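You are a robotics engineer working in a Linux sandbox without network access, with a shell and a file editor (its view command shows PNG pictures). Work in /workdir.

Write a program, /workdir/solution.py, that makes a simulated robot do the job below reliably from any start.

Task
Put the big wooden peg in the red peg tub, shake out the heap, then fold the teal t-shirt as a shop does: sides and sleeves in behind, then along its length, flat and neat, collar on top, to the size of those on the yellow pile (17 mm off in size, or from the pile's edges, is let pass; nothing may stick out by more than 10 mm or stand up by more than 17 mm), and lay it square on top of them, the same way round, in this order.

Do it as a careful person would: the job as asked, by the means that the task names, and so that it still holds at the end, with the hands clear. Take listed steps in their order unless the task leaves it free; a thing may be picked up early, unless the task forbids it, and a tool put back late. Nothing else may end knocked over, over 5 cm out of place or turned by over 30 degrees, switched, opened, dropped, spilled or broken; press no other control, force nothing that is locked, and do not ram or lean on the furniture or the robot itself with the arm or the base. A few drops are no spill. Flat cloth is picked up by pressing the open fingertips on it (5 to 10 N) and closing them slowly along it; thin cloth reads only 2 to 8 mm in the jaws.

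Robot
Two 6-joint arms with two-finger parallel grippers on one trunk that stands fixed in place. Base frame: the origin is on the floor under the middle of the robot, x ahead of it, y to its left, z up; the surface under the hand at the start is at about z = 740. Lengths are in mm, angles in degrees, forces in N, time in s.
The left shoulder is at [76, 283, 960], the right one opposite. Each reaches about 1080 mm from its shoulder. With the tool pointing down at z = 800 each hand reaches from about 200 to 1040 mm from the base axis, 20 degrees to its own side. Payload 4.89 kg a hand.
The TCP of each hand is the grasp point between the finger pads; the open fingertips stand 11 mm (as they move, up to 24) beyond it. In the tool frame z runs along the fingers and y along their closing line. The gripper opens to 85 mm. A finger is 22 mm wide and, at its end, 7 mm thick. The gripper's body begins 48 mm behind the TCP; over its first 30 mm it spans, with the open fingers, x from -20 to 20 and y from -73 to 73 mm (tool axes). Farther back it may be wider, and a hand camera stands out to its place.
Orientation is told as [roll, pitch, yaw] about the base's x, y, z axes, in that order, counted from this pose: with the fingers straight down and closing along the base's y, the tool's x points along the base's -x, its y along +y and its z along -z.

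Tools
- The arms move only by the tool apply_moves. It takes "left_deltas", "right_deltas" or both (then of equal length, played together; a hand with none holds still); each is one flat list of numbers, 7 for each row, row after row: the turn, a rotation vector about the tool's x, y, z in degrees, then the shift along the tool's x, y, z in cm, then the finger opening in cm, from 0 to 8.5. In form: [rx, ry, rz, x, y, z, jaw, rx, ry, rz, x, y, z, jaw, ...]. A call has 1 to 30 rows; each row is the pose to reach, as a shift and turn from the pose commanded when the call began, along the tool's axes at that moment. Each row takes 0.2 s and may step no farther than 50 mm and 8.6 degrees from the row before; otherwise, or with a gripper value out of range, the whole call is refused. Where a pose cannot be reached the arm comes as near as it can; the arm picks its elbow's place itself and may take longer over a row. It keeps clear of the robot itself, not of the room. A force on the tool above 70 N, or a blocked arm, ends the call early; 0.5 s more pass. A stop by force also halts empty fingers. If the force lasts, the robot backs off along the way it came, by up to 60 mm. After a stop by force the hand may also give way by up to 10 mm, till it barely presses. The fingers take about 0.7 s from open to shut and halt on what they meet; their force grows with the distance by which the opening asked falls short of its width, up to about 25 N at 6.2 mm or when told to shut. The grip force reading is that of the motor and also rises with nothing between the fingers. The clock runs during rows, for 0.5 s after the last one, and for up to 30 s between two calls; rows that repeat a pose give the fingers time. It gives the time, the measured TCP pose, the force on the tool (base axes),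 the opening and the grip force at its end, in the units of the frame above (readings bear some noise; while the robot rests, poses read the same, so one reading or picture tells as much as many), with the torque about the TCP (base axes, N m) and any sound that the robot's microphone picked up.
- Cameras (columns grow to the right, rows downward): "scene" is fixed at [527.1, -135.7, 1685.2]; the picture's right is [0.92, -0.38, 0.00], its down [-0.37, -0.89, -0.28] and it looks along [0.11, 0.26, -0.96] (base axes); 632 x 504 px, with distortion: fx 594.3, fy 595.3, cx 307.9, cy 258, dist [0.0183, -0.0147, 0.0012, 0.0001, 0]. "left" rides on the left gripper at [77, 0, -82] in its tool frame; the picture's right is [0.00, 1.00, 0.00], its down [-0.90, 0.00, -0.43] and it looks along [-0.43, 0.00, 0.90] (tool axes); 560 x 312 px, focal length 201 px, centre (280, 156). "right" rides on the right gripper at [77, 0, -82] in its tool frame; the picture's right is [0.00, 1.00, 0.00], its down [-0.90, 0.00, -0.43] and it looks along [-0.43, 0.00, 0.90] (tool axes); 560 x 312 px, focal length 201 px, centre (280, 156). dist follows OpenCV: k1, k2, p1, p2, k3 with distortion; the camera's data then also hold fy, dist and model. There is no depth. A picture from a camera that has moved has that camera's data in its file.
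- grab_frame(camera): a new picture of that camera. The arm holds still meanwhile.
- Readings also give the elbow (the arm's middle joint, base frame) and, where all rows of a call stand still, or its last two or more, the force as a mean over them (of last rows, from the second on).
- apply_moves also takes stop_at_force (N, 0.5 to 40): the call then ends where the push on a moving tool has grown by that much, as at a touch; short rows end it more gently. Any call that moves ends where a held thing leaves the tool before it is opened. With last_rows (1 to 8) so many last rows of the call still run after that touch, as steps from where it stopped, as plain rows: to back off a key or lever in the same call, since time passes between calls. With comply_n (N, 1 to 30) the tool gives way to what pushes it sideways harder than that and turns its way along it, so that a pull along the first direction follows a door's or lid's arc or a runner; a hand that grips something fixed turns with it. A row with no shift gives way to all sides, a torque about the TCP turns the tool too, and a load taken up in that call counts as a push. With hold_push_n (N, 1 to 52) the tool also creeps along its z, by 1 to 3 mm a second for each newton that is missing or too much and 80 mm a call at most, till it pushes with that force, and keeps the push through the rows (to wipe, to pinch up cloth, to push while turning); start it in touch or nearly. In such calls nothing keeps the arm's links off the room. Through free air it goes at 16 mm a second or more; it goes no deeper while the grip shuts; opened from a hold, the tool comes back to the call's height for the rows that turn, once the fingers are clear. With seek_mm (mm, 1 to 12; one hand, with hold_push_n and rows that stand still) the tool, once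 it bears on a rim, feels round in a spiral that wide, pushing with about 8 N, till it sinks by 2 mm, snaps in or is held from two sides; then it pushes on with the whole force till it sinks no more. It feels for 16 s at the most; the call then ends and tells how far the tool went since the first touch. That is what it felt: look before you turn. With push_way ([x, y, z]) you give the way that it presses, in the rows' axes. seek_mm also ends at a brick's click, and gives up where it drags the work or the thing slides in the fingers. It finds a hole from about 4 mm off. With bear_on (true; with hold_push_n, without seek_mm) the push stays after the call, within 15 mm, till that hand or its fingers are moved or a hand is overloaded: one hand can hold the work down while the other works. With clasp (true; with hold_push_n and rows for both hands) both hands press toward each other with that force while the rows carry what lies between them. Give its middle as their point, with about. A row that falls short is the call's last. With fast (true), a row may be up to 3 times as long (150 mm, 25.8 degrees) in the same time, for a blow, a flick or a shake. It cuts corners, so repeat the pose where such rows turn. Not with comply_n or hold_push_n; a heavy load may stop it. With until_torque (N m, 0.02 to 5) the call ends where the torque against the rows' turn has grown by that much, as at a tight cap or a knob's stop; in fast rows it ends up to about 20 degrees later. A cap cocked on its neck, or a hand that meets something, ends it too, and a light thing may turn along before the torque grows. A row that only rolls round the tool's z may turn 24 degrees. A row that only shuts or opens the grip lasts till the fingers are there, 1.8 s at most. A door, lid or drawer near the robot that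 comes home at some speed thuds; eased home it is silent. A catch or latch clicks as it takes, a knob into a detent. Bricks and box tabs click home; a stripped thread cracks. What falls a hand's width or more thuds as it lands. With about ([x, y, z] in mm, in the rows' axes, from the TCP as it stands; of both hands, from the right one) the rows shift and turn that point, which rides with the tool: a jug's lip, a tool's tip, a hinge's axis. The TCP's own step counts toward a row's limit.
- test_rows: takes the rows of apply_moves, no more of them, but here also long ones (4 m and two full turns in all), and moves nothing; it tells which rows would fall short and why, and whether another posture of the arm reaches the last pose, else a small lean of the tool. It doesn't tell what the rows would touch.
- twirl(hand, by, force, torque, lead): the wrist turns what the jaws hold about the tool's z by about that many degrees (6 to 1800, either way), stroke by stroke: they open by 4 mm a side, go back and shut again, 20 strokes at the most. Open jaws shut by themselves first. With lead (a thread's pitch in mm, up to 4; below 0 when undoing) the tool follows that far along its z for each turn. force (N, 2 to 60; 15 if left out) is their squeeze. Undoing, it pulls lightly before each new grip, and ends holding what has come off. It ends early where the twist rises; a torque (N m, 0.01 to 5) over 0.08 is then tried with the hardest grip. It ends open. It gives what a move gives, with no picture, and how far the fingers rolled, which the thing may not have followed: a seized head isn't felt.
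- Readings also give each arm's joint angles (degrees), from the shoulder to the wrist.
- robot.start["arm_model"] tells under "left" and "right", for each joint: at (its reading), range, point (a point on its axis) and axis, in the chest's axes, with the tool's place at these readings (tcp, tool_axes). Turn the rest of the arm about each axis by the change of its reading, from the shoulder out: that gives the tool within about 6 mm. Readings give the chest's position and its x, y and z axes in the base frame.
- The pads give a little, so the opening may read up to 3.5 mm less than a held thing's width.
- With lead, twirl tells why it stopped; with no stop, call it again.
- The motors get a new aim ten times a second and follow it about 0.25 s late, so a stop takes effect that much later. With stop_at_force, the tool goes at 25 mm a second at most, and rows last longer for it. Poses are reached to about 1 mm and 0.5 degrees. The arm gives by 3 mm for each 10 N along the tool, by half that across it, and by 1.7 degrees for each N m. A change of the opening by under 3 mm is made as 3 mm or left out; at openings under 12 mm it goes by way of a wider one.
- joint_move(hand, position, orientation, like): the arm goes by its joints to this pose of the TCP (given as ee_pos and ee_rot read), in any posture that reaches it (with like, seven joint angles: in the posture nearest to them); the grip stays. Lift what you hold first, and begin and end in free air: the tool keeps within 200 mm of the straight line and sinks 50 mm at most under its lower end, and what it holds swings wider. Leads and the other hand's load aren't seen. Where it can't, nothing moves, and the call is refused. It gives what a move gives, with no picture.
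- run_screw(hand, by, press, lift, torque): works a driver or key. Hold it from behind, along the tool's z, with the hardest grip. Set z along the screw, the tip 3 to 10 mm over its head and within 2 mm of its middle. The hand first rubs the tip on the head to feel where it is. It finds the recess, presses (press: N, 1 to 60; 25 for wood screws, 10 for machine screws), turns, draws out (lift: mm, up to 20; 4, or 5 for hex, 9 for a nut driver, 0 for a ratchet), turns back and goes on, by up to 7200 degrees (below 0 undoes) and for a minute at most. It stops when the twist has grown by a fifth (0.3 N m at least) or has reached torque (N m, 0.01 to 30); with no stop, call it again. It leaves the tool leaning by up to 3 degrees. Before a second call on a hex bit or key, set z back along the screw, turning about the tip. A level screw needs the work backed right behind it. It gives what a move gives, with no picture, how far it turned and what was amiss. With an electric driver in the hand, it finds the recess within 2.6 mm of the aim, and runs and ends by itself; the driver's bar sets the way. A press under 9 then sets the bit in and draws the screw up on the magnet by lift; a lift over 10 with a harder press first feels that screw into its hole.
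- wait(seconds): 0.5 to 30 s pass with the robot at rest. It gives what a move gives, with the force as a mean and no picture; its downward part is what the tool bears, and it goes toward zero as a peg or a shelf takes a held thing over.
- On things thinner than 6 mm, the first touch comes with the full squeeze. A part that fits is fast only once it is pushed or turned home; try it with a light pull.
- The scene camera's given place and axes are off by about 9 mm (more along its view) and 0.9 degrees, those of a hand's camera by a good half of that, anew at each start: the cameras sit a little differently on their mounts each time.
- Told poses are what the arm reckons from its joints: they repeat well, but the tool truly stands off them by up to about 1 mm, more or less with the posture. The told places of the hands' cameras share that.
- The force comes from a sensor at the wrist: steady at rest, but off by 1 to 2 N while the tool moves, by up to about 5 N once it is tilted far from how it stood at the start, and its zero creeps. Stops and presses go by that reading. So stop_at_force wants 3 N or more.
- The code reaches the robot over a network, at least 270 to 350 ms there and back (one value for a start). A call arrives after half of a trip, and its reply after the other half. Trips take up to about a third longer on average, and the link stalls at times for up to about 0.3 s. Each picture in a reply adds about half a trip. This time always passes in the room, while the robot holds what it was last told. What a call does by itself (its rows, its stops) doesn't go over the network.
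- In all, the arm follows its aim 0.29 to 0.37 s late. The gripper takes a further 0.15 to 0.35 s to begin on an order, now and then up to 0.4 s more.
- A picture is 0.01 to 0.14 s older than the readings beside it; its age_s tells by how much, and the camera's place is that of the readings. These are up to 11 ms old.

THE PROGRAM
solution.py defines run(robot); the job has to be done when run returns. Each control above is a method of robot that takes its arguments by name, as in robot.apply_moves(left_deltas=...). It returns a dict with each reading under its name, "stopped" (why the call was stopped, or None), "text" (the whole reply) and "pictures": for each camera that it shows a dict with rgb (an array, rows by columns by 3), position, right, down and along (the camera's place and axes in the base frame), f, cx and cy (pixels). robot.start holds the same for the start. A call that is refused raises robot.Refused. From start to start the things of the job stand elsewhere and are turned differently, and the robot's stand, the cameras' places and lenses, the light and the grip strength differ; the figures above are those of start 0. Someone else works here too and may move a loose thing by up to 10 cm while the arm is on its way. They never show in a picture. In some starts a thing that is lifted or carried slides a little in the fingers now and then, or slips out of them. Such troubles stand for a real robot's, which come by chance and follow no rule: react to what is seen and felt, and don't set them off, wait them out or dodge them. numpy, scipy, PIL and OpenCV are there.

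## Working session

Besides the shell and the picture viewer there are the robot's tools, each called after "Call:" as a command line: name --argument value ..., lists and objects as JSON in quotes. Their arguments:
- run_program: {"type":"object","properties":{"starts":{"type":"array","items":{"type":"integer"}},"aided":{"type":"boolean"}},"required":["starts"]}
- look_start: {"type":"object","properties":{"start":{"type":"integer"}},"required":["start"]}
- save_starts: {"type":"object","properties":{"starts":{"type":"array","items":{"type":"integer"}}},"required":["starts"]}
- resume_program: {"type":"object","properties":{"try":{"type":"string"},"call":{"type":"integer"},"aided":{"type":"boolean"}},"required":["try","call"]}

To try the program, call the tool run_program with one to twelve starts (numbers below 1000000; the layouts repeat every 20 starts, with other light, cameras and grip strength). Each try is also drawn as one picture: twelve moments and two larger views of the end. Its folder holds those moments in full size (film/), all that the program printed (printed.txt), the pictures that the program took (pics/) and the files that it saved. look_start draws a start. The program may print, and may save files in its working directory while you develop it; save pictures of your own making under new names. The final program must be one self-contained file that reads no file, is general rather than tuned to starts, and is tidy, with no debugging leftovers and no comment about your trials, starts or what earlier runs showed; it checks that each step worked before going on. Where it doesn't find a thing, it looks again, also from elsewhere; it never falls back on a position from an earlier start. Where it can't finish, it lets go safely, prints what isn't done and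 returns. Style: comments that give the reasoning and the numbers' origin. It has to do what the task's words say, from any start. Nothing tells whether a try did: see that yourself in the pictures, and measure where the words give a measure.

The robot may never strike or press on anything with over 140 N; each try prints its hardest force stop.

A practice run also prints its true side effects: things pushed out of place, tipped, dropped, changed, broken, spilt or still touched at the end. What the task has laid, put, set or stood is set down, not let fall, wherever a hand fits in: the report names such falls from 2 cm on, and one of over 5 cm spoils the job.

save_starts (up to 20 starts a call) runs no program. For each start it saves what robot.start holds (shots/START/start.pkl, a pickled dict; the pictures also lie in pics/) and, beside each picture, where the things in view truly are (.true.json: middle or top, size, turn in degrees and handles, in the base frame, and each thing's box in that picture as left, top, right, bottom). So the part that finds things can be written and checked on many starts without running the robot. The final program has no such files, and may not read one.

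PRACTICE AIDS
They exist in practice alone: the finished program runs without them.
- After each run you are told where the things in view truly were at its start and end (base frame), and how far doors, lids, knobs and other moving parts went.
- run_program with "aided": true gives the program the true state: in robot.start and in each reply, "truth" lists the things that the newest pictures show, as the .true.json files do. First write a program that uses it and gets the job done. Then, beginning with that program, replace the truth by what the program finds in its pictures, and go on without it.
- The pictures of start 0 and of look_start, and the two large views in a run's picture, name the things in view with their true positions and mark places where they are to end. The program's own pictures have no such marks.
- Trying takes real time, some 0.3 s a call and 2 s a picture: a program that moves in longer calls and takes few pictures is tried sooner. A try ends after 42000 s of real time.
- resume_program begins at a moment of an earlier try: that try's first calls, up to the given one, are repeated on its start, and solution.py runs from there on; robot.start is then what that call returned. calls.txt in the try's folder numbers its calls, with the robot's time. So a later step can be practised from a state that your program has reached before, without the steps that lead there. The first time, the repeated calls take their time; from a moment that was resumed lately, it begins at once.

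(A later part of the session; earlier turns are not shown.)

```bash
        self.table = self.feel_height("left", spots[np.argmax(room)], self.table + 35)
        self.pile = replace(self.pile, top=self.feel_height("right", self.pile.centre, self.table + 100))
        self.measure_pile()
        log("survey", self.table, self.edge, self.tub, self.pile, self.peg)  # DEV

    def tub_in(self, pictures):
        return find_box(pictures, self.whole_table(30), is_red, 4000)

    def pile_in(self, pictures):
        return find_box(pictures, self.whole_table(40), is_yellow, 15000)

    def shirt_in(self, pictures):
        return find_box(pictures, self.whole_table(20), is_teal, 8000)

    def peg_in(self, pictures, near=None):
        grid = self.whole_table(PEG_HEIGHT, 2.0) if near is None else Grid(near, (170, 170), self.table + PEG_HEIGHT, 1.5)
        score, peg = find_peg(pictures, grid, range(0, 360, 6))
        return peg if score > 0.46 else None          # a peg scores 0.53 to 0.76, anything else under 0.39

    def measure_pile(self):
        """Looks closely at the top shirt of the pile; its outline is widest 10 mm under its top."""
        top = self.pile.top
        for _ in range(3):
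            pictures = self.look_down("right", self.pile.centre, 360, wrist_yaw(bearing(self.pile.axis) + 90, 90))
            seen = find_box(pictures, Grid(self.pile.centre, (280, 280), top - 10, 1.0), is_yellow, 15000)
            seen = seen or self.search("yellow pile", self.pile_in)
            centred = np.linalg.norm(seen.centre - self.pile.centre) < 20
            self.pile = replace(seen, top=top)
            if centred:
                self.pile = collar_end(pictures, self.pile)
                return
        raise Failed("the yellow pile cannot be made out")

    # ------------------------------------------------------------ the peg

    def look_at_tub(self, hand):
        """Measures the tub's rim, 40 mm high; tells whether something wooden lies in it."""
        for _ in range(3):
            yaw = wrist_yaw(bearing(self.tub.axis), self.arms.pose[hand].yaw)
            pictures = self.look_down(hand, self.tub.centre, 270, yaw)
            seen = find_box(pictures, Grid(self.tub.centre, (220, 220), self.table + 38, 1.0), is_red, 4000)
            seen = seen or self.search("tub", self.tub_in)
            centred = np.linalg.norm(seen.centre - self.tub.centre) < 20
            self.tub = replace(seen, top=self.table + 40)
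            if centred:
                inside = Grid(seen.centre, (seen.length / 2 - 8, seen.width / 2 - 8), self.table + 25, 1.0, seen.axis)
                other = largest_patch(~is_red(top_view(pictures, inside)[0])).sum()
                log("in tub", other, self.tub)  # DEV
                return other > PEG_LENGTH * PEG_WIDTH / 3
        raise Failed("the tub cannot be made out")

    def take_peg(self, hand):
        """Grips the peg across its middle; tells whether the hand has it."""
        yaw = wrist_yaw(bearing(self.peg.axis), self.arms.pose[hand].yaw)
        peg = self.peg_in(self.look_down(hand, self.peg.centre, 240, yaw), self.peg.centre)
        self.peg = peg or self.search("peg", self.peg_in)
        if peg is None:
            return False
        # A last look from just above, for the peg may have been moved while the hand came.
        grip = Pose(at(peg.centre, self.table + 2), wrist_yaw(bearing(peg.axis), yaw), jaw=50.0)
        self.arms.move({hand: grip.shifted(0, 0, 55)})
        again = self.peg_in([self.picture(hand)], peg.centre)
        if again is None or np.linalg.norm(again.centre - peg.centre) > 8 or abs(again.axis @ peg.axis) < 0.98:
            self.peg = again or peg
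            self.arms.move({hand: grip.shifted(0, 0, 130)})
            return False
        self.arms.move({hand: grip.shifted(0, 0, PEG_HEIGHT + 6)})
        self.arms.move({hand: grip}, step=6, stop_at_force=5)
        if self.arms.pose[hand].tip[2] < self.table + 7:
            self.arms.move({hand: grip.but(jaw=0.0)})
            if abs(self.arms.gap(hand) - PEG_WIDTH) < 6:
                return True
        self.arms.move({hand: grip.shifted(0, 0, 10)}, {hand: grip.shifted(0, 0, 130)})
        return False

    def set_peg_down(self, hand):
        """Carries the peg low over the rim and lowers it till it bears on the tub's floor."""
        for _ in range(3):
            yaw = wrist_yaw(bearing(self.tub.axis), self.arms.pose[hand].yaw)
            here, over = self.arms.pose[hand], Pose(at(self.tub.centre, self.tub.top + 22), yaw, jaw=0.0)
            self.arms.move({hand: here.but(tip=at(here.tip, over.tip[2]))}, {hand: over})
            if self.arms.gap(hand) < 6:
                break
            self.arms.move({hand: over.but(tip=at(over.tip, self.table))}, step=6, stop_at_force=4)
            if self.arms.pose[hand].tip[2] < self.table + 25:
                break
            # Stopped on the rim: the tub is no longer where it was seen.
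            self.arms.move({hand: over.shifted(*(55 * heading(yaw)), 70).but(lean=-12 * heading(yaw))})
            seen = find_box([self.picture(hand)], Grid(self.tub.centre, (220, 220), self.table + 38, 1.0), is_red, 4000)
            self.tub = replace(seen or self.tub, top=self.tub.top)
        else:
            raise Failed("the peg does not go into the tub")
        opened = self.arms.pose[hand].but(jaw=PEG_WIDTH + 12)
        self.arms.move({hand: opened})
        self.arms.move({hand: opened.but(tip=at(opened.tip, self.table + 130))})

    def peg_to_tub(self):
        hand = "left" if self.tub.centre[1] + self.peg.centre[1] > 0 else "right"
        for _ in range(7):
            if self.look_at_tub(hand):
                return
            if any(self.take_peg(hand) for _ in range(3)):
                self.set_peg_down(hand)
        raise Failed("the peg is not in the tub")

    # ------------------------------------------------------------ handling cloth

    @property
    def obstacles(self):
        """The tub, the pile and the board under it, which shows up to 32 mm all round and is 10 mm thick."""
        board = replace(self.pile, length=self.pile.length + 60, width=self.pile.width + 60, top=self.table + 10)
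        return [self.tub, replace(self.pile, length=self.pile.length + 12, width=self.pile.width + 12), board]

    def choose_bench(self):
        """The frame in which the shirt is to lie, collar near: with room round its sleeves, and in reach."""
        rim = [(u, side * v) for side in (1, -1) for u, v in
               ((20, 140), (60, 200), (108, 235), (170, 195), (230, 165), (300, 165), (370, 165), (435, 165))]
        best = (-np.inf, None)
        for u, v in product(range(10, 200, 10), range(-300, 301, 5)):
            bench = Box(self.edge.place(u, v), self.edge.axis)
            points = np.array([at(bench.place(*p), self.table + 5) for p in rim])
            tub, pile, board = (box.distance(points).min() for box in self.obstacles)
            # Arms reach the hem well up to x = 890 and have room at the collar from x = 430 on.
            score = (min(tub - 15, pile - 15, board, 55) - 0.3 * max(bench.centre[0] + SHIRT_LENGTH - 890, 0)
                     - 0.1 * max(430 - bench.centre[0], 0) - 0.03 * abs(bench.centre[1]))
            best = max(best, (score, bench), key=lambda entry: entry[0])
        self.bench = best[1]
        log("bench", self.bench, best[0])  # DEV

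    def look_at_shirt(self, spot, height=400, thick=6):
        """The shirt's outline, seen by both hands from its two sides. Thick is how high its edges are."""
        for attempt in range(4):
            spot = vec(np.clip(spot[0], 470, 780), np.clip(spot[1], -300, 300))
            self.arms.travel({hand: Pose(at(spot + vec(0, SIDE[hand] * 125), self.table + height - 106), -SIDE[hand] * 90)
                              for hand in HANDS})
            cloth = Cloth([self.picture(hand) for hand in HANDS], Grid(spot, (400, 340), self.table + thick / 2, 1.5))
            show(self, cloth)  # DEV
            if cloth.area and cloth.whole:
                return cloth
            spot = cloth.middle if cloth.area else self.search("teal shirt", self.shirt_in).centre
            height = min(height + 70, 520)
        raise Failed("the shirt cannot be seen whole")

    def grip_poses(self, hand, grip, turns):
        """Poses for a grip as (cost, pose, outward), cheapest first.

        Both fingertips must bear on the cloth, so the hand leans only square to its closing line.
        """
        options = []
        for turn, lean in product(turns, range(-44, 45, 4)):
            outward = heading(bearing(grip.outward) + turn)
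            pose = Pose(at(grip.spot + outward * grip.jaw / 2, self.table + 2 + 11 * math.sin(math.radians(abs(lean)))),
                        wrist_yaw(bearing(outward) - 90, grip.near, grip.turn), left_of(outward) * lean, grip.jaw)
            points = hand_points(pose)
            if (points[8:, 2].min() > self.table + 12 and all(box.distance(points).min() > 1 for box in self.obstacles)
                    and arm_links(hand, pose) and arm_links(hand, pose.shifted(0, 0, 40))):
                options.append((abs(lean) + 1.5 * abs(turn), pose, outward))
        return sorted(options, key=lambda option: option[0])

    def plan_pinch(self, grips, turns=(0, 10, -10, 20, -20, 30, -30)):
        """The cheapest poses for the grips that keep the arms apart, as hand -> (pose, outward); or None."""
        choices = sorted(product(*(self.grip_poses(hand, grip, turns) for hand, grip in grips.items())),
                         key=lambda choice: sum(option[0] ** 2 for option in choice))
        for choice in choices[:400]:
            plan = {hand: option[1:] for hand, option in zip(grips, choice)}
            if len(plan) == 1 or arm_clearance({hand: pose for hand, (pose, _) in plan.items()}) > ARM_GAP:
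                return plan
        return None

    def pinch(self, plan, above=70):
        """Presses the open fingers on the cloth with 7 N and shuts them along it; tells whether all hands hold it."""
        if plan is None:
            raise Mishap("the hands cannot get at the cloth")
        poses = {hand: pose for hand, (pose, _) in plan.items()}
        idle = {OTHER[hand]: self.aside(OTHER[hand], pose.tip) for hand, pose in poses.items() if len(poses) == 1}
        hover = {hand: within_reach(hand, pose.shifted(0, 0, above)) for hand, pose in poses.items()}
        self.arms.travel({**idle, **hover}, {hand: pose.shifted(0, 0, 6) for hand, pose in poses.items()})
        if all(np.linalg.norm(self.arms.pose[hand].tip - pose.tip) < 16 for hand, pose in poses.items()):
            rows = {}
            for hand, (pose, outward) in plan.items():
                jaws = [pose.jaw] * 2 + list(np.arange(pose.jaw - 8, 11, -8)) + [0.0] * 2
                rows[hand] = [pose.but(tip=pose.tip - at(outward * (pose.jaw - max(jaw, 4)) / 2, 0), jaw=jaw) for jaw in jaws]
            self.arms.play(rows, hold_push_n=7)
            say(self, "pinched")  # DEV
            if all(CLOTH_IN_JAWS < self.arms.gap(hand) < 16 for hand in plan):
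                return True
        self.let_go(plan, vec(0, 0))
        return False

    def carry(self, *legs, **options):
        """Moves with cloth in the hands, and checks that it stays there."""
        self.arms.move(*legs, **options)
        say(self, "carried")  # DEV
        for hand, goal in legs[-1].items():
            if self.arms.gap(hand) < CLOTH_IN_JAWS:
                raise Mishap("the cloth slipped out of a hand")
            if not options.get("stop_at_force") and np.linalg.norm(self.arms.pose[hand].tip - goal.tip) > 35:
                raise Mishap("an arm was held up")

    def let_go(self, hands, wipe, jaw=30.0, rise=3.0):
        """Opens the fingers a little, strokes the end that they held flat along wipe, and lifts them."""
        opened = {hand: self.arms.pose[hand].but(jaw=jaw) for hand in hands}
        self.arms.move(opened)
        self.arms.move({hand: pose.shifted(*wipe, rise) for hand, pose in opened.items()},
                       {hand: pose.shifted(*(1.3 * wipe), 45) for hand, pose in opened.items()},
                       {hand: pose.shifted(*(1.3 * wipe), 90) for hand, pose in opened.items()}, step=23)

    def stretch(self, facing, most, step):
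        """Draws the hands apart till the edge between them is taut, and eases it again."""
        span, poses = Span.of(self.arms.pose, facing), dict(self.arms.pose)
        across = left_of(heading(span.facing))
        self.carry({hand: pose.shifted(*(across * SIDE[hand] * max(most / 2 - span.half, 1)), 0) for hand, pose in poses.items()},
                   step=step, stop_at_force=4)
        span = Span.of(self.arms.pose, facing)
        log("taut at", round(2 * span.half))  # DEV
        return replace(span, half=span.half - step)

    def shake(self, span, middle, low, high):
        """Shakes the hanging shirt twice, up and down; each turning point is given twice, as fast rows cut corners."""
        down, up = (span.poses(middle, self.table + height) for height in (low, high))
        self.carry(down, up, up, down, down, up, up, down, down, step=140, turn=24, fast=True)

    def put_down(self):
        """Lays whatever cloth the hands still hold on the table, and frees them."""
        holding = [hand for hand in HANDS if self.arms.pose[hand].jaw == 0 and self.arms.gap(hand) > CLOTH_IN_JAWS]
        if holding and max(self.arms.pose[hand].tip[2] for hand in holding) > self.table + 110:
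            height = max(self.arms.pose[hand].tip[2] for hand in holding)
            for u, z in ((60, max(height, self.table + 200)), (330, self.table + 20)):
                spot = self.bench.place(u, 0)
                if len(holding) == 2:
                    self.arms.move(Span.of(self.arms.pose).poses(spot, z, 0.0))
                else:
                    hand, = holding
                    self.arms.travel({hand: Pose(at(spot, z), self.arms.pose[hand].yaw, jaw=0.0),
                                      OTHER[hand]: self.aside(OTHER[hand], spot)})
        low = [hand for hand in HANDS if self.arms.pose[hand].tip[2] < self.table + 140]
        if low:
            self.let_go(low, vec(0, 0))

    # ------------------------------------------------------------ shaking out

    def spread_by_corners(self, cloth, skip):
        """Shakes the shirt by two far corners, the sleeves if it can, and lays it out from right to left.

        That bares the hem. Lying crosswise, it then needs just a quarter turn, whichever face is up.
        """
        plans = []
        for pair in cloth.corner_pairs():
            left, right = sorted(pair, key=lambda corner: -corner[0] @ heading(70))
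            turn = wrap(-bearing(left[0] - right[0]))
            plan = self.plan_pinch({hand: Grip(place - 21 * outward, outward, 34, -SIDE[hand] * 45, turn)
                                    for hand, (place, outward, _) in zip(HANDS, (left, right))},
                                   turns=(0, 20, -20, 45, -45))
            plans += [plan] if plan else []
            if len(plans) > skip:
                break
        if not self.pinch(plans[-1] if plans else None, above=140):
            return
        span = Span.of(self.arms.pose, -45.0)
        # The hem comes down where it hangs, 330 mm under the sleeves and as far from the hands' last place.
        start = vec(max(self.edge.centre[0] + 180, 640), self.bench.centre[1] - 160)
        self.carry({hand: pose.shifted(0, 0, 130) for hand, pose in self.arms.pose.items()},
                   span.poses((span.middle + start) / 2, self.table + 280, (span.facing - 90) / 2),
                   span.poses(start, self.table + 380, -90.0))
        span = self.stretch(-90.0, SLEEVE_SPAN + 30, 5.0)
        self.shake(span, start, 370, 480)
        self.carry(*[span.poses(start + vec(0, y), self.table + height)
                     for y, height in ((-10, 310), (90, 213), (190, 117), (290, 20))])
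        self.let_go(HANDS, vec(0, 0), jaw=50.0)

    def spread_by_hem(self, hem, face_up):
        """Shakes the shirt by its hem and draws it up over the table's edge, which smooths it: face down, collar near."""
        facing = bearing(hem.axis if face_up else -hem.axis)
        across = left_of(heading(facing))
        grips = {hand: Grip(hem.centre + across * SIDE[hand] * (hem.width / 2 - 15) + 18 * hem.axis, -hem.axis, 30,
                            facing - SIDE[hand] * 90, -facing) for hand in HANDS}
        if not self.pinch(self.plan_pinch(grips)):
            return
        span = Span.of(self.arms.pose, facing)
        square, middle = bearing(self.bench.axis), self.edge.local(self.bench.centre)[1]
        place = lambda u: self.edge.place(u, middle)
        lifted = hem.place(90, 0)
        self.carry(span.poses(lifted, self.table + 190),
                   *[span.poses(lifted + share * (place(20) - lifted), self.table + 380 + 85 * share,
                                span.facing + share * (square - span.facing)) for share in np.linspace(0, 1, 5)])
        span = self.stretch(square, BODY_WIDTH + 10, 2.5)
        self.shake(span, place(10), 460, 550)
        # The collar's tips trail the fingers by 410 mm.
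        end = self.edge.local(self.bench.centre)[0] + 410
        self.carry(*[span.poses(place(u), self.table + height, square)
                     for u, height in ((-60, 460), (-60, 140), (40, 60), (end - 60, 35), (end, 10))])
        self.let_go(HANDS, 35 * self.bench.axis, rise=0.0)

    def shake_out(self, spot):
        """Shakes the shirt till it lies flat and face down on the bench; gives its outline and frame."""
        blind = 0
        for _ in range(ROUNDS):
            stage(self, "spread")  # DEV
            cloth = self.look_at_shirt(spot)
            hem = cloth.hem()
            shirt = hem and cloth.flat_shirt(hem)
            if shirt and shirt.axis @ self.bench.axis > 0.97 and np.linalg.norm(shirt.centre - self.bench.centre) < 70:
                return cloth, shirt
            log("hem", hem, "print", cloth.print_area)  # DEV
            try:
                if hem:
                    self.spread_by_hem(hem, cloth.print_area > PRINT_AREA / 2)
                else:
                    self.spread_by_corners(cloth, blind % 3)
                    blind += 1
            except Mishap as mishap:
                log("MISHAP", mishap)  # DEV
                self.put_down()
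            spot = self.bench.place(200, 0)
        raise Failed("the shirt does not come to lie flat")

    # ------------------------------------------------------------ folding

    def fold_over(self, goals, lean, height):
        """Takes pinched cloth to goals along a flattened arc, the hands rolling over with it.

        An arc 0.7 as high as a half circle leaves the flap slack, so that the rest is not dragged.
        """
        starts = {hand: self.arms.pose[hand] for hand in goals}
        way = max(np.linalg.norm(goals[hand] - start.tip[:2]) for hand, start in starts.items())
        legs = []
        for t in np.linspace(0, 1, 1 + max(7, round(way / 20)))[1:]:
            share = (1 - math.cos(math.pi * t)) / 2
            leg = {hand: start.but(tip=start.tip + share * (at(goals[hand], self.table + height) - start.tip)
                                   + vec(0, 0, 0.35 * way * math.sin(math.pi * t)),
                                   lean=start.lean + t * (lean[hand] - start.lean)) for hand, start in starts.items()}
            legs.append(leg)
        self.carry(*legs)

    def fold_in(self, cloth, shirt, hand, start, end, half):
        """Folds the outermost cloth between two values of u in, about a line that far from the middle."""
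        side = SIDE[hand]
        outward = side * left_of(shirt.axis)
        u, v = cloth.edge(shirt, side, start, end)
        v -= 18
        along = np.arange(start, end + 1, 2.0)
        u = np.mean(along[cloth.covers(shirt.place(along[:, None], side * v))])
        if not self.pinch(self.plan_pinch({hand: Grip(shirt.place(u, side * v), outward, 30, 0.0)},
                                          turns=(0, 15, -15, 30, -30, 50, -50, 80, -80))):
            return False
        log("fold in", hand, round(u), round(v), round(2 * half - v))  # DEV
        self.fold_over({hand: shirt.place(u, side * (2 * half - v))}, {hand: 30 * outward}, 15 if u > 200 else 19)
        self.let_go([hand], -25 * outward, jaw=26.0)
        return True

    def fold_sides(self, cloth, shirt):
        """Folds the sides and then the sleeves onto the back; gives the strip's outline and frame."""
        width = self.pile.width
        for start, end, half in ((LOWER - 10, LOWER + 10, width / 2 - LOWER_IN), (45, 185, width / 2 - SLEEVE_IN)):
            for _ in range(3):
                stage(self, "sides")  # DEV
                undone = [hand for hand in ("right", "left") if cloth.edge(shirt, SIDE[hand], start, end)[1] > half + 35]
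                for hand in undone:
                    self.fold_in(cloth, shirt, hand, start, end, half)
                if undone:
                    cloth = self.look_at_shirt(shirt.place(215, 0), 360, 16)
                    neck = cloth.neck(shirt)
                    shirt = shirt if neck is None else replace(shirt, centre=neck)
                    profile(cloth, shirt)  # DEV
        if max(cloth.edge(shirt, side, 0, 500)[1] for side in (1, -1)) > width / 2 + SLACK:
            raise Mishap("the sides do not stay folded")
        return cloth, shirt

    def fold_across(self, cloth, shirt):
        """Folds the hem onto the shoulders, so that the packet is as long as the pile; gives its outline and frame."""
        stage(self, "across")  # DEV
        length = self.pile.length + 4
        hem = cloth.end(shirt, 0)
        left, right = (cloth.edge(shirt, side, hem - 60, hem - 15)[1] for side in (1, -1))
        grips, goals = {}, {}
        for hand in HANDS:
            v = (left - right) / 2 + SIDE[hand] * min((left + right) / 2 - 24, 60)
            u = cloth.end(shirt, v) - 22
            grips[hand] = Grip(shirt.place(u, v), shirt.axis, 34, -SIDE[hand] * 90)
            # The fold's round takes up 20 mm of cloth.
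            goals[hand] = shirt.place(2 * length - u + 20, v - (left - right) / 2)
        if not self.pinch(self.plan_pinch(grips)):
            raise Mishap("the hem cannot be pinched")
        self.fold_over(goals, {hand: CROSS_LEAN * shirt.axis - SIDE[hand] * 14 * left_of(shirt.axis) for hand in HANDS}, 30)
        self.let_go(HANDS, -32 * shirt.axis)
        cloth = self.look_at_shirt(shirt.place(115, 0), 320, 24)
        neck = cloth.neck(shirt)
        shirt = shirt if neck is None else replace(shirt, centre=neck)
        profile(cloth, shirt)  # DEV
        return cloth, shirt

    def lay_on_pile(self, cloth, shirt):
        """Lifts the packet by its fold and lays it on the pile from the far edge on, which turns it face up."""
        stage(self, "pile")  # DEV
        fold = cloth.end(shirt, 0)
        left, right = (cloth.edge(shirt, side, fold - 60, fold - 15)[1] for side in (1, -1))
        grips = {}
        for hand in HANDS:
            v = (left - right) / 2 + SIDE[hand] * ((left + right) / 2 - 20)
            grips[hand] = Grip(shirt.place(cloth.end(shirt, v) - 24, v), shirt.axis, 40, -SIDE[hand] * 90)
        if not self.pinch(self.plan_pinch(grips), above=90):
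            raise Mishap("the fold cannot be pinched")
        span = Span.of(self.arms.pose)
        span = replace(span, half=span.half + 2)
        pile, hang = self.pile, fold - 24
        facing = span.facing + wrap(bearing(pile.axis) - bearing(shirt.axis))
        over = lambda u, height, lean=0.0: span.poses(pile.place(u, 0), pile.top + height, facing, lean)
        far = pile.length / 2
        self.carry(span.poses(span.middle - 40 * shirt.axis, self.table + 90),
                   span.poses(span.middle - 140 * shirt.axis, self.table + hang + 10),
                   span.poses(span.middle - 150 * shirt.axis, pile.top + hang + 45),
                   over(far, hang + 45), step=28)
        peek(self, "hang")  # DEV
        self.carry(over(far - 5, hang + 8), over(far - 100, hang - 85, 10), over(24 - far, 40, 30), over(4 - far, 18, 35), step=20)
        self.let_go(HANDS, -25 * pile.axis, jaw=36.0, rise=6.0)

    def check_on_pile(self):
        stage(self, "check")  # DEV
        pile = self.pile
        pictures = self.look_down("right", pile.centre, 400, wrist_yaw(bearing(pile.axis) + 90, 90))
        cloth = Cloth(pictures, Grid(pile.centre, (200, 180), pile.top + 8, 1.0, pile.axis))
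        final(self, cloth)  # DEV

    def fold_and_stack(self):
        self.choose_bench()
        spot = self.heap.centre
        for _ in range(FOLDINGS):
            try:
                cloth, shirt = self.shake_out(spot)
                cloth, shirt = self.fold_sides(cloth, shirt)
                cloth, shirt = self.fold_across(cloth, shirt)
                self.lay_on_pile(cloth, shirt)
                self.check_on_pile()
                return
            except Mishap as mishap:
                log("MISHAP", mishap)  # DEV
                trouble = mishap
                self.put_down()
                spot = self.bench.place(200, 0)
        raise Failed(str(trouble))

    def withdraw(self):
        self.put_down()
        self.arms.travel({hand: Pose(vec(480, SIDE[hand] * 330, self.table + 320), self.arms.pose[hand].yaw) for hand in HANDS})


def run(robot):
    job = Job(robot)
    begin(job)  # DEV
    undone = ["put the peg in the tub", "fold the shirt and lay it on the pile"]
    try:
        job.survey()
        for step in (job.peg_to_tub, job.fold_and_stack):
            step()
            undone.pop(0)
    except (Failed, robot.Refused) as trouble:
        print(f"Not done: {'; '.join(undone)} ({trouble}).")
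    job.withdraw()
E
cat > dev/devtools.py <<'E'


import time, json
T0=time.time(); DEV={'stage':'survey','n':0,'truth':{}}
ROUNDS,FOLDINGS,LOWER,LOWER_IN,SLEEVE_IN,SLACK,CROSS_LEAN=4,1,355,10,0,60,40
def log(*a):
    with np.printoptions(precision=1,suppress=True,linewidth=200):
        with open('log.txt','a') as f: print(*a,file=f)
def say(job,tag):
    a=job.arms; r=a.reply
    log('   ',tag,'t',r['t'],'w%.0f'%(time.time()-T0),*[f"| {h[0]} {np.round(a.pose[h].tip).astype(int).tolist()} y{a.pose[h].yaw:.0f} l{np.round(a.pose[h].lean).astype(int).tolist()} F{r[h+'_wrist_force']} gap {r[h+'_finger_gap']}" for h in HANDS],'clr %.0f'%arm_clearance(a.pose))
def stage(job,name):
    DEV['stage']=name; log('==',name,job.arms.reply['t'])
def keep(job,hand,data):
    DEV['n']+=1; name='%02d_%s_%s'%(DEV['n'],DEV['stage'],hand)
    cv2.imwrite(name+'.png',data['rgb'][:,:,::-1])
    d={k:(v.tolist() if hasattr(v,'tolist') else v) for k,v in data.items() if k!='rgb'}
    d.update(mount=job.mount.get(hand,np.zeros(6)).tolist(),jaw=job.arms.gap(hand) if hand in HANDS else 0,tee=DEV['truth'].get('teal t-shirt'))
    json.dump(d,open(name+'.json','w'))
def tee():
    t=DEV['truth'].get('teal t-shirt')
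    return t and {k:t[k] for k in ('own_corners','neck','top_z','lies_open','corners')}
def show(job,cloth):
    cv2.imwrite('map%02d_%s.png'%(DEV['n'],DEV['stage']),np.clip(cloth.rgb[::-1,::-1,::-1]*1.15,0,255).astype(np.uint8))
    log('look',DEV['n'],'area',cloth.area,cloth.area and cloth.whole,tee())
def profile(cloth,shirt):
    L=cloth.end(shirt,0)
    log('profile',shirt.centre,round(bearing(shirt.axis),1),'ends',[round(cloth.end(shirt,v)) for v in (60,0,-60)],*[[round(cloth.edge(shirt,s,u-15,u+15)[1]) for u in range(45,int(L),30)] for s in (1,-1)])
def peek(job,tag):
    DEV['stage']=tag
    for h in HANDS: job.picture(h)
    keep(job,'scene',job.robot.grab_frame(camera='scene')['pictures']['scene'])
def final(job,cloth):
    show(job,cloth); p=job.pile; a=job.arms
    if cloth.area:
        q=p.local(cloth.points); back=replace(p,axis=-p.axis)
        res=dict(far=round(q[:,0].max()),near=[round(cloth.end(back,v)) for v in (-60,0,60)],left=[round(cloth.edge(p,1,u-15,u+15)[1]) for u in range(-90,91,30)],right=[round(cloth.edge(p,-1,u-15,u+15)[1]) for u in range(-90,91,30)],top=(tee() or {}).get('top_z'))
        log('FINAL',res); print(*[str(v).replace(' ','') for v in res.values()])
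    DEV['stage']='side'
    a.travel({'left':Pose(at(p.centre+[0,250],p.top+150),-90,vec(0,-45)),'right':Pose(at(p.centre+[0,-230],p.top+150),90,vec(0,45))})
    a.move({'left':Pose(at(p.centre+[0,215],p.top+10),-90,vec(0,-40)),'right':Pose(at(p.centre+[0,-215],p.top+10),90,vec(0,40))})
    for h in HANDS: job.picture(h)
    a.move({h:a.pose[h].shifted(0,SIDE[h]*20,170) for h in HANDS})
def begin(job):
    r=job.robot; grab=r.grab_frame
    class Spy:
        start,Refused=r.start,r.Refused
        def grab_frame(s,**k):
            out=grab(**k); DEV['truth']={t['name']:t for t in out.get('truth') or []}; return out
    job.robot=Spy()
    variant(job)
def variant(job): pass
E
cat > dev/build.sh <<'E'
#!/bin/bash
cd /workdir; cat dev/core.py dev/camera.py dev/find.py dev/cloth.py dev/job.py dev/devtools.py dev/variant.py > solution.py
E
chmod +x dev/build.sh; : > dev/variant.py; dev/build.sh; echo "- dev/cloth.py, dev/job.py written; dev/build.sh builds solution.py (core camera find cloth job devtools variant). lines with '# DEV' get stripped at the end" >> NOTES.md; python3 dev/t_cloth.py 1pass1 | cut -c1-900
```

```text
5_1 print 1184 296 | 5_10 print 488 301 | 5_13 print 1072 295 | 5_14 print 1056 296 | 5_18 print 688 289 | 5_19 print 760 303 | 5_2 print 236 297 | 5_22 print 552 292 | 5_26 print 364 307 | 5_33 print 824 285 | 5_5 print 1156 299 | 5_6 print 1460 304 | 8_1 print 1120 287 | 8_10 print 488 278 | 8_11 print 680 297 | 8_13 print 1072 288 | 8_14 print 860 281 | 8_16 print 2524 286 | 8_18 print 632 283 | 8_19 print 2336 270 | 8_2 print 360 301 | 8_6 print 1404 309 | 8_8 print 736 287 | 8_9 print 1612 281 | 
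```

```bash
cd /workdir && ls && ls dev && wc -l dev/*.py && cat dev/build.sh
```

```text
dev
pics
runs
shots
solution.py
start0
v
a.py
asheet.py
base.py
build.sh
camera.py
cloth.py
core.py
devtools.py
dry5.py
dry6.py
e1.py
e2.py
e3.py
e5.py
e6.py
e7.py
fake.py
find.py
job.py
known.py
lib0.py
montage.py
off.py
sheet.py
t_cal.py
t_cloth.py
t_col.py
t_find.py
t_ik.py
t_reach.py
t_room.py
variant.py
    22 dev/a.py
     6 dev/asheet.py
   107 dev/base.py
   137 dev/camera.py
   106 dev/cloth.py
   294 dev/core.py
    52 dev/devtools.py
    15 dev/dry5.py
    17 dev/dry6.py
    27 dev/e1.py
    51 dev/e2.py
    54 dev/e3.py
   136 dev/e5.py
   166 dev/e6.py
    34 dev/e7.py
    34 dev/fake.py
   149 dev/find.py
   569 dev/job.py
     3 dev/known.py
    52 dev/lib0.py
    22 dev/montage.py
    15 dev/off.py
     3 dev/sheet.py
     9 dev/t_cal.py
    21 dev/t_cloth.py
    10 dev/t_col.py
    25 dev/t_find.py
    17 dev/t_ik.py
    15 dev/t_reach.py
    20 dev/t_room.py
     0 dev/variant.py
  2188 total
#!/bin/bash
cd /workdir; cat dev/core.py dev/camera.py dev/find.py dev/cloth.py dev/job.py dev/devtools.py dev/variant.py > solution.py
```

```bash
cd /workdir && cat dev/core.py
```

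```text
import math
from dataclasses import dataclass, field, replace
from functools import cached_property
from itertools import combinations, product

import cv2
import numpy as np
from scipy import ndimage, optimize
from scipy.spatial.transform import Rotation

HANDS = ("left", "right")
SIDE = {"left": 1.0, "right": -1.0}          # sign of y on each hand's own side
OTHER = {"left": "right", "right": "left"}


class Failed(Exception):
    """A step that cannot be finished."""


class Mishap(Failed):
    """The shirt did not do as meant; it can be spread out and folded anew."""


# ---------------------------------------------------------------- geometry

def vec(*values):
    return np.array(values, float)


def unit(v):
    return np.asarray(v, float) / max(np.linalg.norm(v), 1e-9)


def heading(degrees):
    return vec(math.cos(math.radians(degrees)), math.sin(math.radians(degrees)))


def bearing(v):
    return math.degrees(math.atan2(v[1], v[0]))


def cross(a, b):
    return vec(a[1] * b[2] - a[2] * b[1], a[2] * b[0] - a[0] * b[2], a[0] * b[1] - a[1] * b[0])


def left_of(v):
    return vec(-v[1], v[0])


def wrap(angle, period=360.0):
    return (angle + period / 2) % period - period / 2


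def at(xy, z):
    return vec(xy[0], xy[1], z)


# ---------------------------------------------------------------- the arms

FINGERS_DOWN = np.diag([-1.0, 1.0, -1.0])    # tool axes at roll = pitch = yaw = 0
TIP = 24.0                                   # shut fingertips beyond the TCP


@dataclass(frozen=True)
class Pose:
    """A hand's pose, told by the place of its shut fingertips.

    yaw is not wrapped, so that the wrist turns the way that is meant. lean is
    the level direction in which the fingers point, its length in degrees.
    """
    tip: np.ndarray
    yaw: float = 0.0
    lean: np.ndarray = field(default_factory=lambda: np.zeros(2))
    jaw: float = 85.0

    @cached_property
    def axes(self):
        tilt = cv2.Rodrigues(np.radians([self.lean[1], -self.lean[0], 0.0]))[0]
        return tilt @ cv2.Rodrigues(np.radians([0.0, 0.0, self.yaw]))[0] @ FINGERS_DOWN

    @property
    def tcp(self):
        return self.tip - TIP * self.axes[:, 2]

    def but(self, **changes):
        return replace(self, **changes)

    def shifted(self, *shift):
        return self.but(tip=self.tip + vec(*shift))

    def toward(self, goal, t):
        return Pose(self.tip + t * (goal.tip - self.tip), self.yaw + t * (goal.yaw - self.yaw),
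                    self.lean + t * (goal.lean - self.lean), goal.jaw)


# Link lengths, read off robot.start["arm_model"].
SHOULDER = vec(60.0, 420.0, 960.0)           # the left arm's; the right one mirrors it
UPPER_ARM, FOREARM, WRIST_OFFSET, WRIST_LINK, WRIST_TO_TCP = 425.0, 392.0, 134.0, 100.0, 242.0
STRETCH = UPPER_ARM + FOREARM - 8.0          # a fully stretched elbow is slow and inexact
FOLDED = 230.0                               # nearer than this, the wrist is over the trunk
ARM_GAP = 58.0                               # the robot stops arms that are 45 mm apart by this model


def arm_links(hand, pose):
    """The arm as capsules (end, end, radius), or None if it cannot take the pose."""
    mirror = vec(1.0, SIDE[hand], 1.0)
    axes = pose.axes * mirror[:, None]
    tcp, along = pose.tcp * mirror, axes[:, 2]
    wrist3 = tcp - WRIST_TO_TCP * along
    out = (wrist3 - SHOULDER)[:2]
    if np.linalg.norm(out) < 2 * WRIST_OFFSET:
        return None
    forward = at(heading(bearing(out) + math.degrees(math.asin(WRIST_OFFSET / np.linalg.norm(out)))), 0)
    across = at(left_of(forward), 0)
    link = unit(cross(along, across))
    wrist2 = wrist3 - WRIST_LINK * link
    wrist1 = wrist2 + WRIST_OFFSET * across
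    span = np.linalg.norm(wrist1 - SHOULDER)
    last_joint = math.degrees(math.atan2(-axes[:, 0] @ cross(link, along), -axes[:, 0] @ link))
    last_joint = SIDE[hand] * pose.yaw + wrap(last_joint - SIDE[hand] * pose.yaw)
    if not FOLDED < span <= STRETCH or abs(last_joint) > 168:
        return None
    line = (wrist1 - SHOULDER) / span
    foot = (span ** 2 + UPPER_ARM ** 2 - FOREARM ** 2) / (2 * span)
    elbow = SHOULDER + foot * line + math.sqrt(UPPER_ARM ** 2 - foot ** 2) * cross(line, across)
    camera = tcp + axes @ vec(77, 0, -82)
    capsules = [(SHOULDER - WRIST_OFFSET * across, elbow - WRIST_OFFSET * across, 58),
                (elbow, wrist1, 45), (wrist1 + 15 * across, wrist2, 45),
                (wrist2 - 15 * link, wrist3, 45), (wrist3 - 15 * along, tcp - 100 * along, 45),
                (tcp - 60 * along - 45 * axes[:, 1], tcp - 60 * along + 45 * axes[:, 1], 24),
                (tcp - 40 * along, tcp + 10 * along, 16 + pose.jaw / 2), (tcp - 95 * along, camera, 24)]
    return [(a * mirror, b * mirror, radius) for a, b, radius in capsules]


def arm_clearance(poses):
    """The gap between the two arms; far below zero if one cannot take its pose."""
    balls = []
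    for hand in HANDS:
        links = arm_links(hand, poses[hand])
        if links is None:
            return -1000.0
        balls.append(np.array([[*(a + t * (b - a)), radius] for a, b, radius in links
                               for t in np.linspace(0, 1, 2 + int(np.linalg.norm(b - a) / 30))]))
    left, right = balls
    gaps = np.linalg.norm(left[:, None, :3] - right[None, :, :3], axis=2) - left[:, 3:] - right[:, 3]
    return float(gaps.min())


def within_reach(hand, pose, way=None):
    """The pose, leaning as little more as is needed to reach it: radially, or only along way."""
    outward = pose.tip[:2] - SHOULDER[:2] * vec(1, SIDE[hand])
    sign = 1 if np.linalg.norm(outward) > 600 else -1       # away from the shoulder if far, else toward it
    way = sign * (unit(outward) if way is None else unit(way) * math.copysign(1, np.dot(way, outward)))
    for extra in range(0, 72):
        leaning = pose.but(lean=pose.lean + extra * way)
        if arm_links(hand, leaning):
            return leaning
    raise Mishap(f"the {hand} hand cannot reach {np.round(pose.tip)}")


def keep_apart(poses):
    """Both hands' poses, leaning away from each other as little as keeps the arms apart."""
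    best = (-np.inf, None)
    for leans in sorted(product(range(0, 36, 7), repeat=2), key=np.linalg.norm):
        leaning = {hand: within_reach(hand, poses[hand].but(lean=poses[hand].lean + vec(0, -SIDE[hand] * lean)))
                   for hand, lean in zip(HANDS, leans)}
        best = max(best, (arm_clearance(leaning), leaning), key=lambda entry: entry[0])
        if best[0] > ARM_GAP:
            break
    return best[1]


def wrist_yaw(yaw, near, turn=0.0):
    """Of the yaws that give the same closing line, the one nearest to near that the wrist can take and turn on from."""
    yaws = wrap(yaw, 180) + vec(-180, 0, 180)
    return float(min(yaws, key=lambda y: abs(y - near) + 20 * max(0, abs(y) - 135, abs(y + turn) - 135)))


def hand_points(pose):
    """Corners of the fingers, the gripper's body and the camera: (behind the tips, x, y) in tool axes."""
    finger = pose.jaw / 2
    corners = [(x * a, y * b, -back) for a in (1, -1) for b in (1, -1)
               for back, x, y in ((4, 11, finger + 7), (20, 11, finger + 10), (38, 13, finger + 16),
                                  (55, 15, finger + 30), (72, 20, 70))]
    corners += [(97, y, -back) for y in (-22, 22) for back in (90, 120)]
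    return pose.tip + np.array(corners) @ pose.axes.T


class Arms:
    """Moves the hands through poses in the base frame."""

    def __init__(self, robot):
        self.robot, self.reply, self.pose = robot, robot.start, {}
        for hand in HANDS:
            self.pose[hand] = self.measured(hand, Pose(np.zeros(3)))

    def measured(self, hand, like):
        turn = Rotation.from_euler("xyz", self.reply[hand + "_ee_rot"], degrees=True)
        along = turn.apply([0.0, 0.0, -1.0])
        lean = unit(along[:2]) * math.degrees(math.acos(np.clip(-along[2], -1, 1)))
        spin = Rotation.from_rotvec([-lean[1], lean[0], 0.0], degrees=True) * turn
        yaw = like.yaw + wrap(spin.as_rotvec(degrees=True)[2] - like.yaw)
        return Pose(vec(*self.reply[hand + "_ee_pos"]) + TIP * along, yaw, lean, like.jaw)

    def force(self, hand):
        return vec(*self.reply[hand + "_wrist_force"])

    def gap(self, hand):
        return self.reply[hand + "_finger_gap"]

    def play(self, rows, **options):
        """Plays one pose a row for each hand; tells whether the rows ran to their end."""
        count = max(len(path) for path in rows.values())
        for first in range(0, count, 30):
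            deltas, last = {}, {}
            for hand, path in rows.items():
                axes, origin, numbers = self.pose[hand].axes, self.pose[hand].tcp, []
                for k in range(first, min(count, first + 30)):
                    last[hand] = pose = path[min(k, len(path) - 1)]
                    numbers += [*Rotation.from_matrix(axes.T @ pose.axes).as_rotvec(degrees=True),
                                *(axes.T @ (pose.tcp - origin) / 10), pose.jaw / 10]
                deltas[hand + "_deltas"] = [float(x) for x in numbers]
            self.reply = self.robot.apply_moves(**deltas, **options)
            arrived = not self.reply["stopped"]
            for hand, goal in last.items():
                arrived &= self.note_pose(hand, goal, free=not options.keys() & {"hold_push_n", "stop_at_force"})
            if not arrived:
                log("  not arrived:", self.reply["stopped"], [l for l in self.reply["text"].split("\n") if ":" not in l[:45]], {h: (np.round(g.tip), np.round(self.pose[h].tip)) for h, g in last.items()})  # DEV
                return False
        return True

    def note_pose(self, hand, goal, free):
        """Keeps track of the commanded pose, from which the next rows count."""
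        now = self.measured(hand, goal)
        twist = angle_between(now, goal)
        load = np.linalg.norm(self.force(hand))
        if twist < 1.0 + 0.3 * load:
            now = goal.but(tip=now.tip)
        if load > 3:            # the arm gives by 0.3 mm a newton along the tool, by half that across
            along = now.axes[:, 2]
            now = now.but(tip=now.tip - 0.15 * (self.force(hand) + (self.force(hand) @ along) * along))
        self.pose[hand] = now
        return not free or (np.linalg.norm(now.tip - goal.tip) < 12 and twist < 6)

    def rows(self, legs, step=45.0, turn=8.0):
        """Rows through legs (each: hand -> pose) on straight lines, both hands in time."""
        now = {hand: self.pose[hand] for leg in legs for hand in leg}
        rows = {hand: [pose] for hand, pose in now.items()}
        for leg in legs:
            goal = {**now, **{hand: within_reach(hand, pose) for hand, pose in leg.items()}}
            for point in between(now, goal, step, turn):
                point = {hand: within_reach(hand, pose) for hand, pose in point.items()}
                for row in between({hand: path[-1] for hand, path in rows.items()}, point, step + 3, turn + 0.4):
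                    for hand in rows:
                        rows[hand].append(row[hand])
            now = goal
        return {hand: path[1:] for hand, path in rows.items()}

    def move(self, *legs, step=45.0, turn=8.0, **options):
        return self.play(self.rows(legs, step, turn), **options)

    def travel(self, goal, *then):
        """Goes through free air to goal, by a way that keeps the arms apart, and on through further legs."""
        now = dict(self.pose)
        goal = {**now, **{hand: within_reach(hand, pose) for hand, pose in goal.items()}}
        wide = lambda poses: {hand: pose.shifted(-40, SIDE[hand] * 130, 0) for hand, pose in poses.items()}
        enough = min(ARM_GAP, arm_clearance(now), arm_clearance(goal)) - 4
        best = (-np.inf, None)
        for route in ([goal], *([{hand: goal[hand]}, goal] for hand in HANDS), [wide(now), wide(goal), goal]):
            rows = self.rows(route)
            gap = min(arm_clearance(dict(zip(rows, row))) for row in zip(*rows.values()))
            best = max(best, (gap, route), key=lambda entry: entry[0])
            if gap >= enough:
                break
        return self.move(*best[1], *then)


def between(start, goal, step, turn):
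    """Evenly spaced rows from start to goal, none longer than step (mm) and turn (degrees)."""
    count = 1
    for hand, a in start.items():
        b = goal[hand]
        swing = math.hypot(b.yaw - a.yaw, np.linalg.norm(b.lean - a.lean))
        way = np.linalg.norm(b.tip - a.tip) + TIP * math.radians(np.linalg.norm(b.lean - a.lean))
        count = max(count, math.ceil(way / step), math.ceil(swing / turn))
    while True:
        rows = [{hand: a.toward(goal[hand], k / count) for hand, a in start.items()} for k in range(count + 1)]
        if all(angle_between(a[hand], b[hand]) <= turn for a, b in zip(rows, rows[1:]) for hand in start):
            return rows[1:]
        count += 1


def angle_between(a, b):
    return math.degrees(math.acos(np.clip((np.trace(a.axes.T @ b.axes) - 1) / 2, -1, 1)))
```

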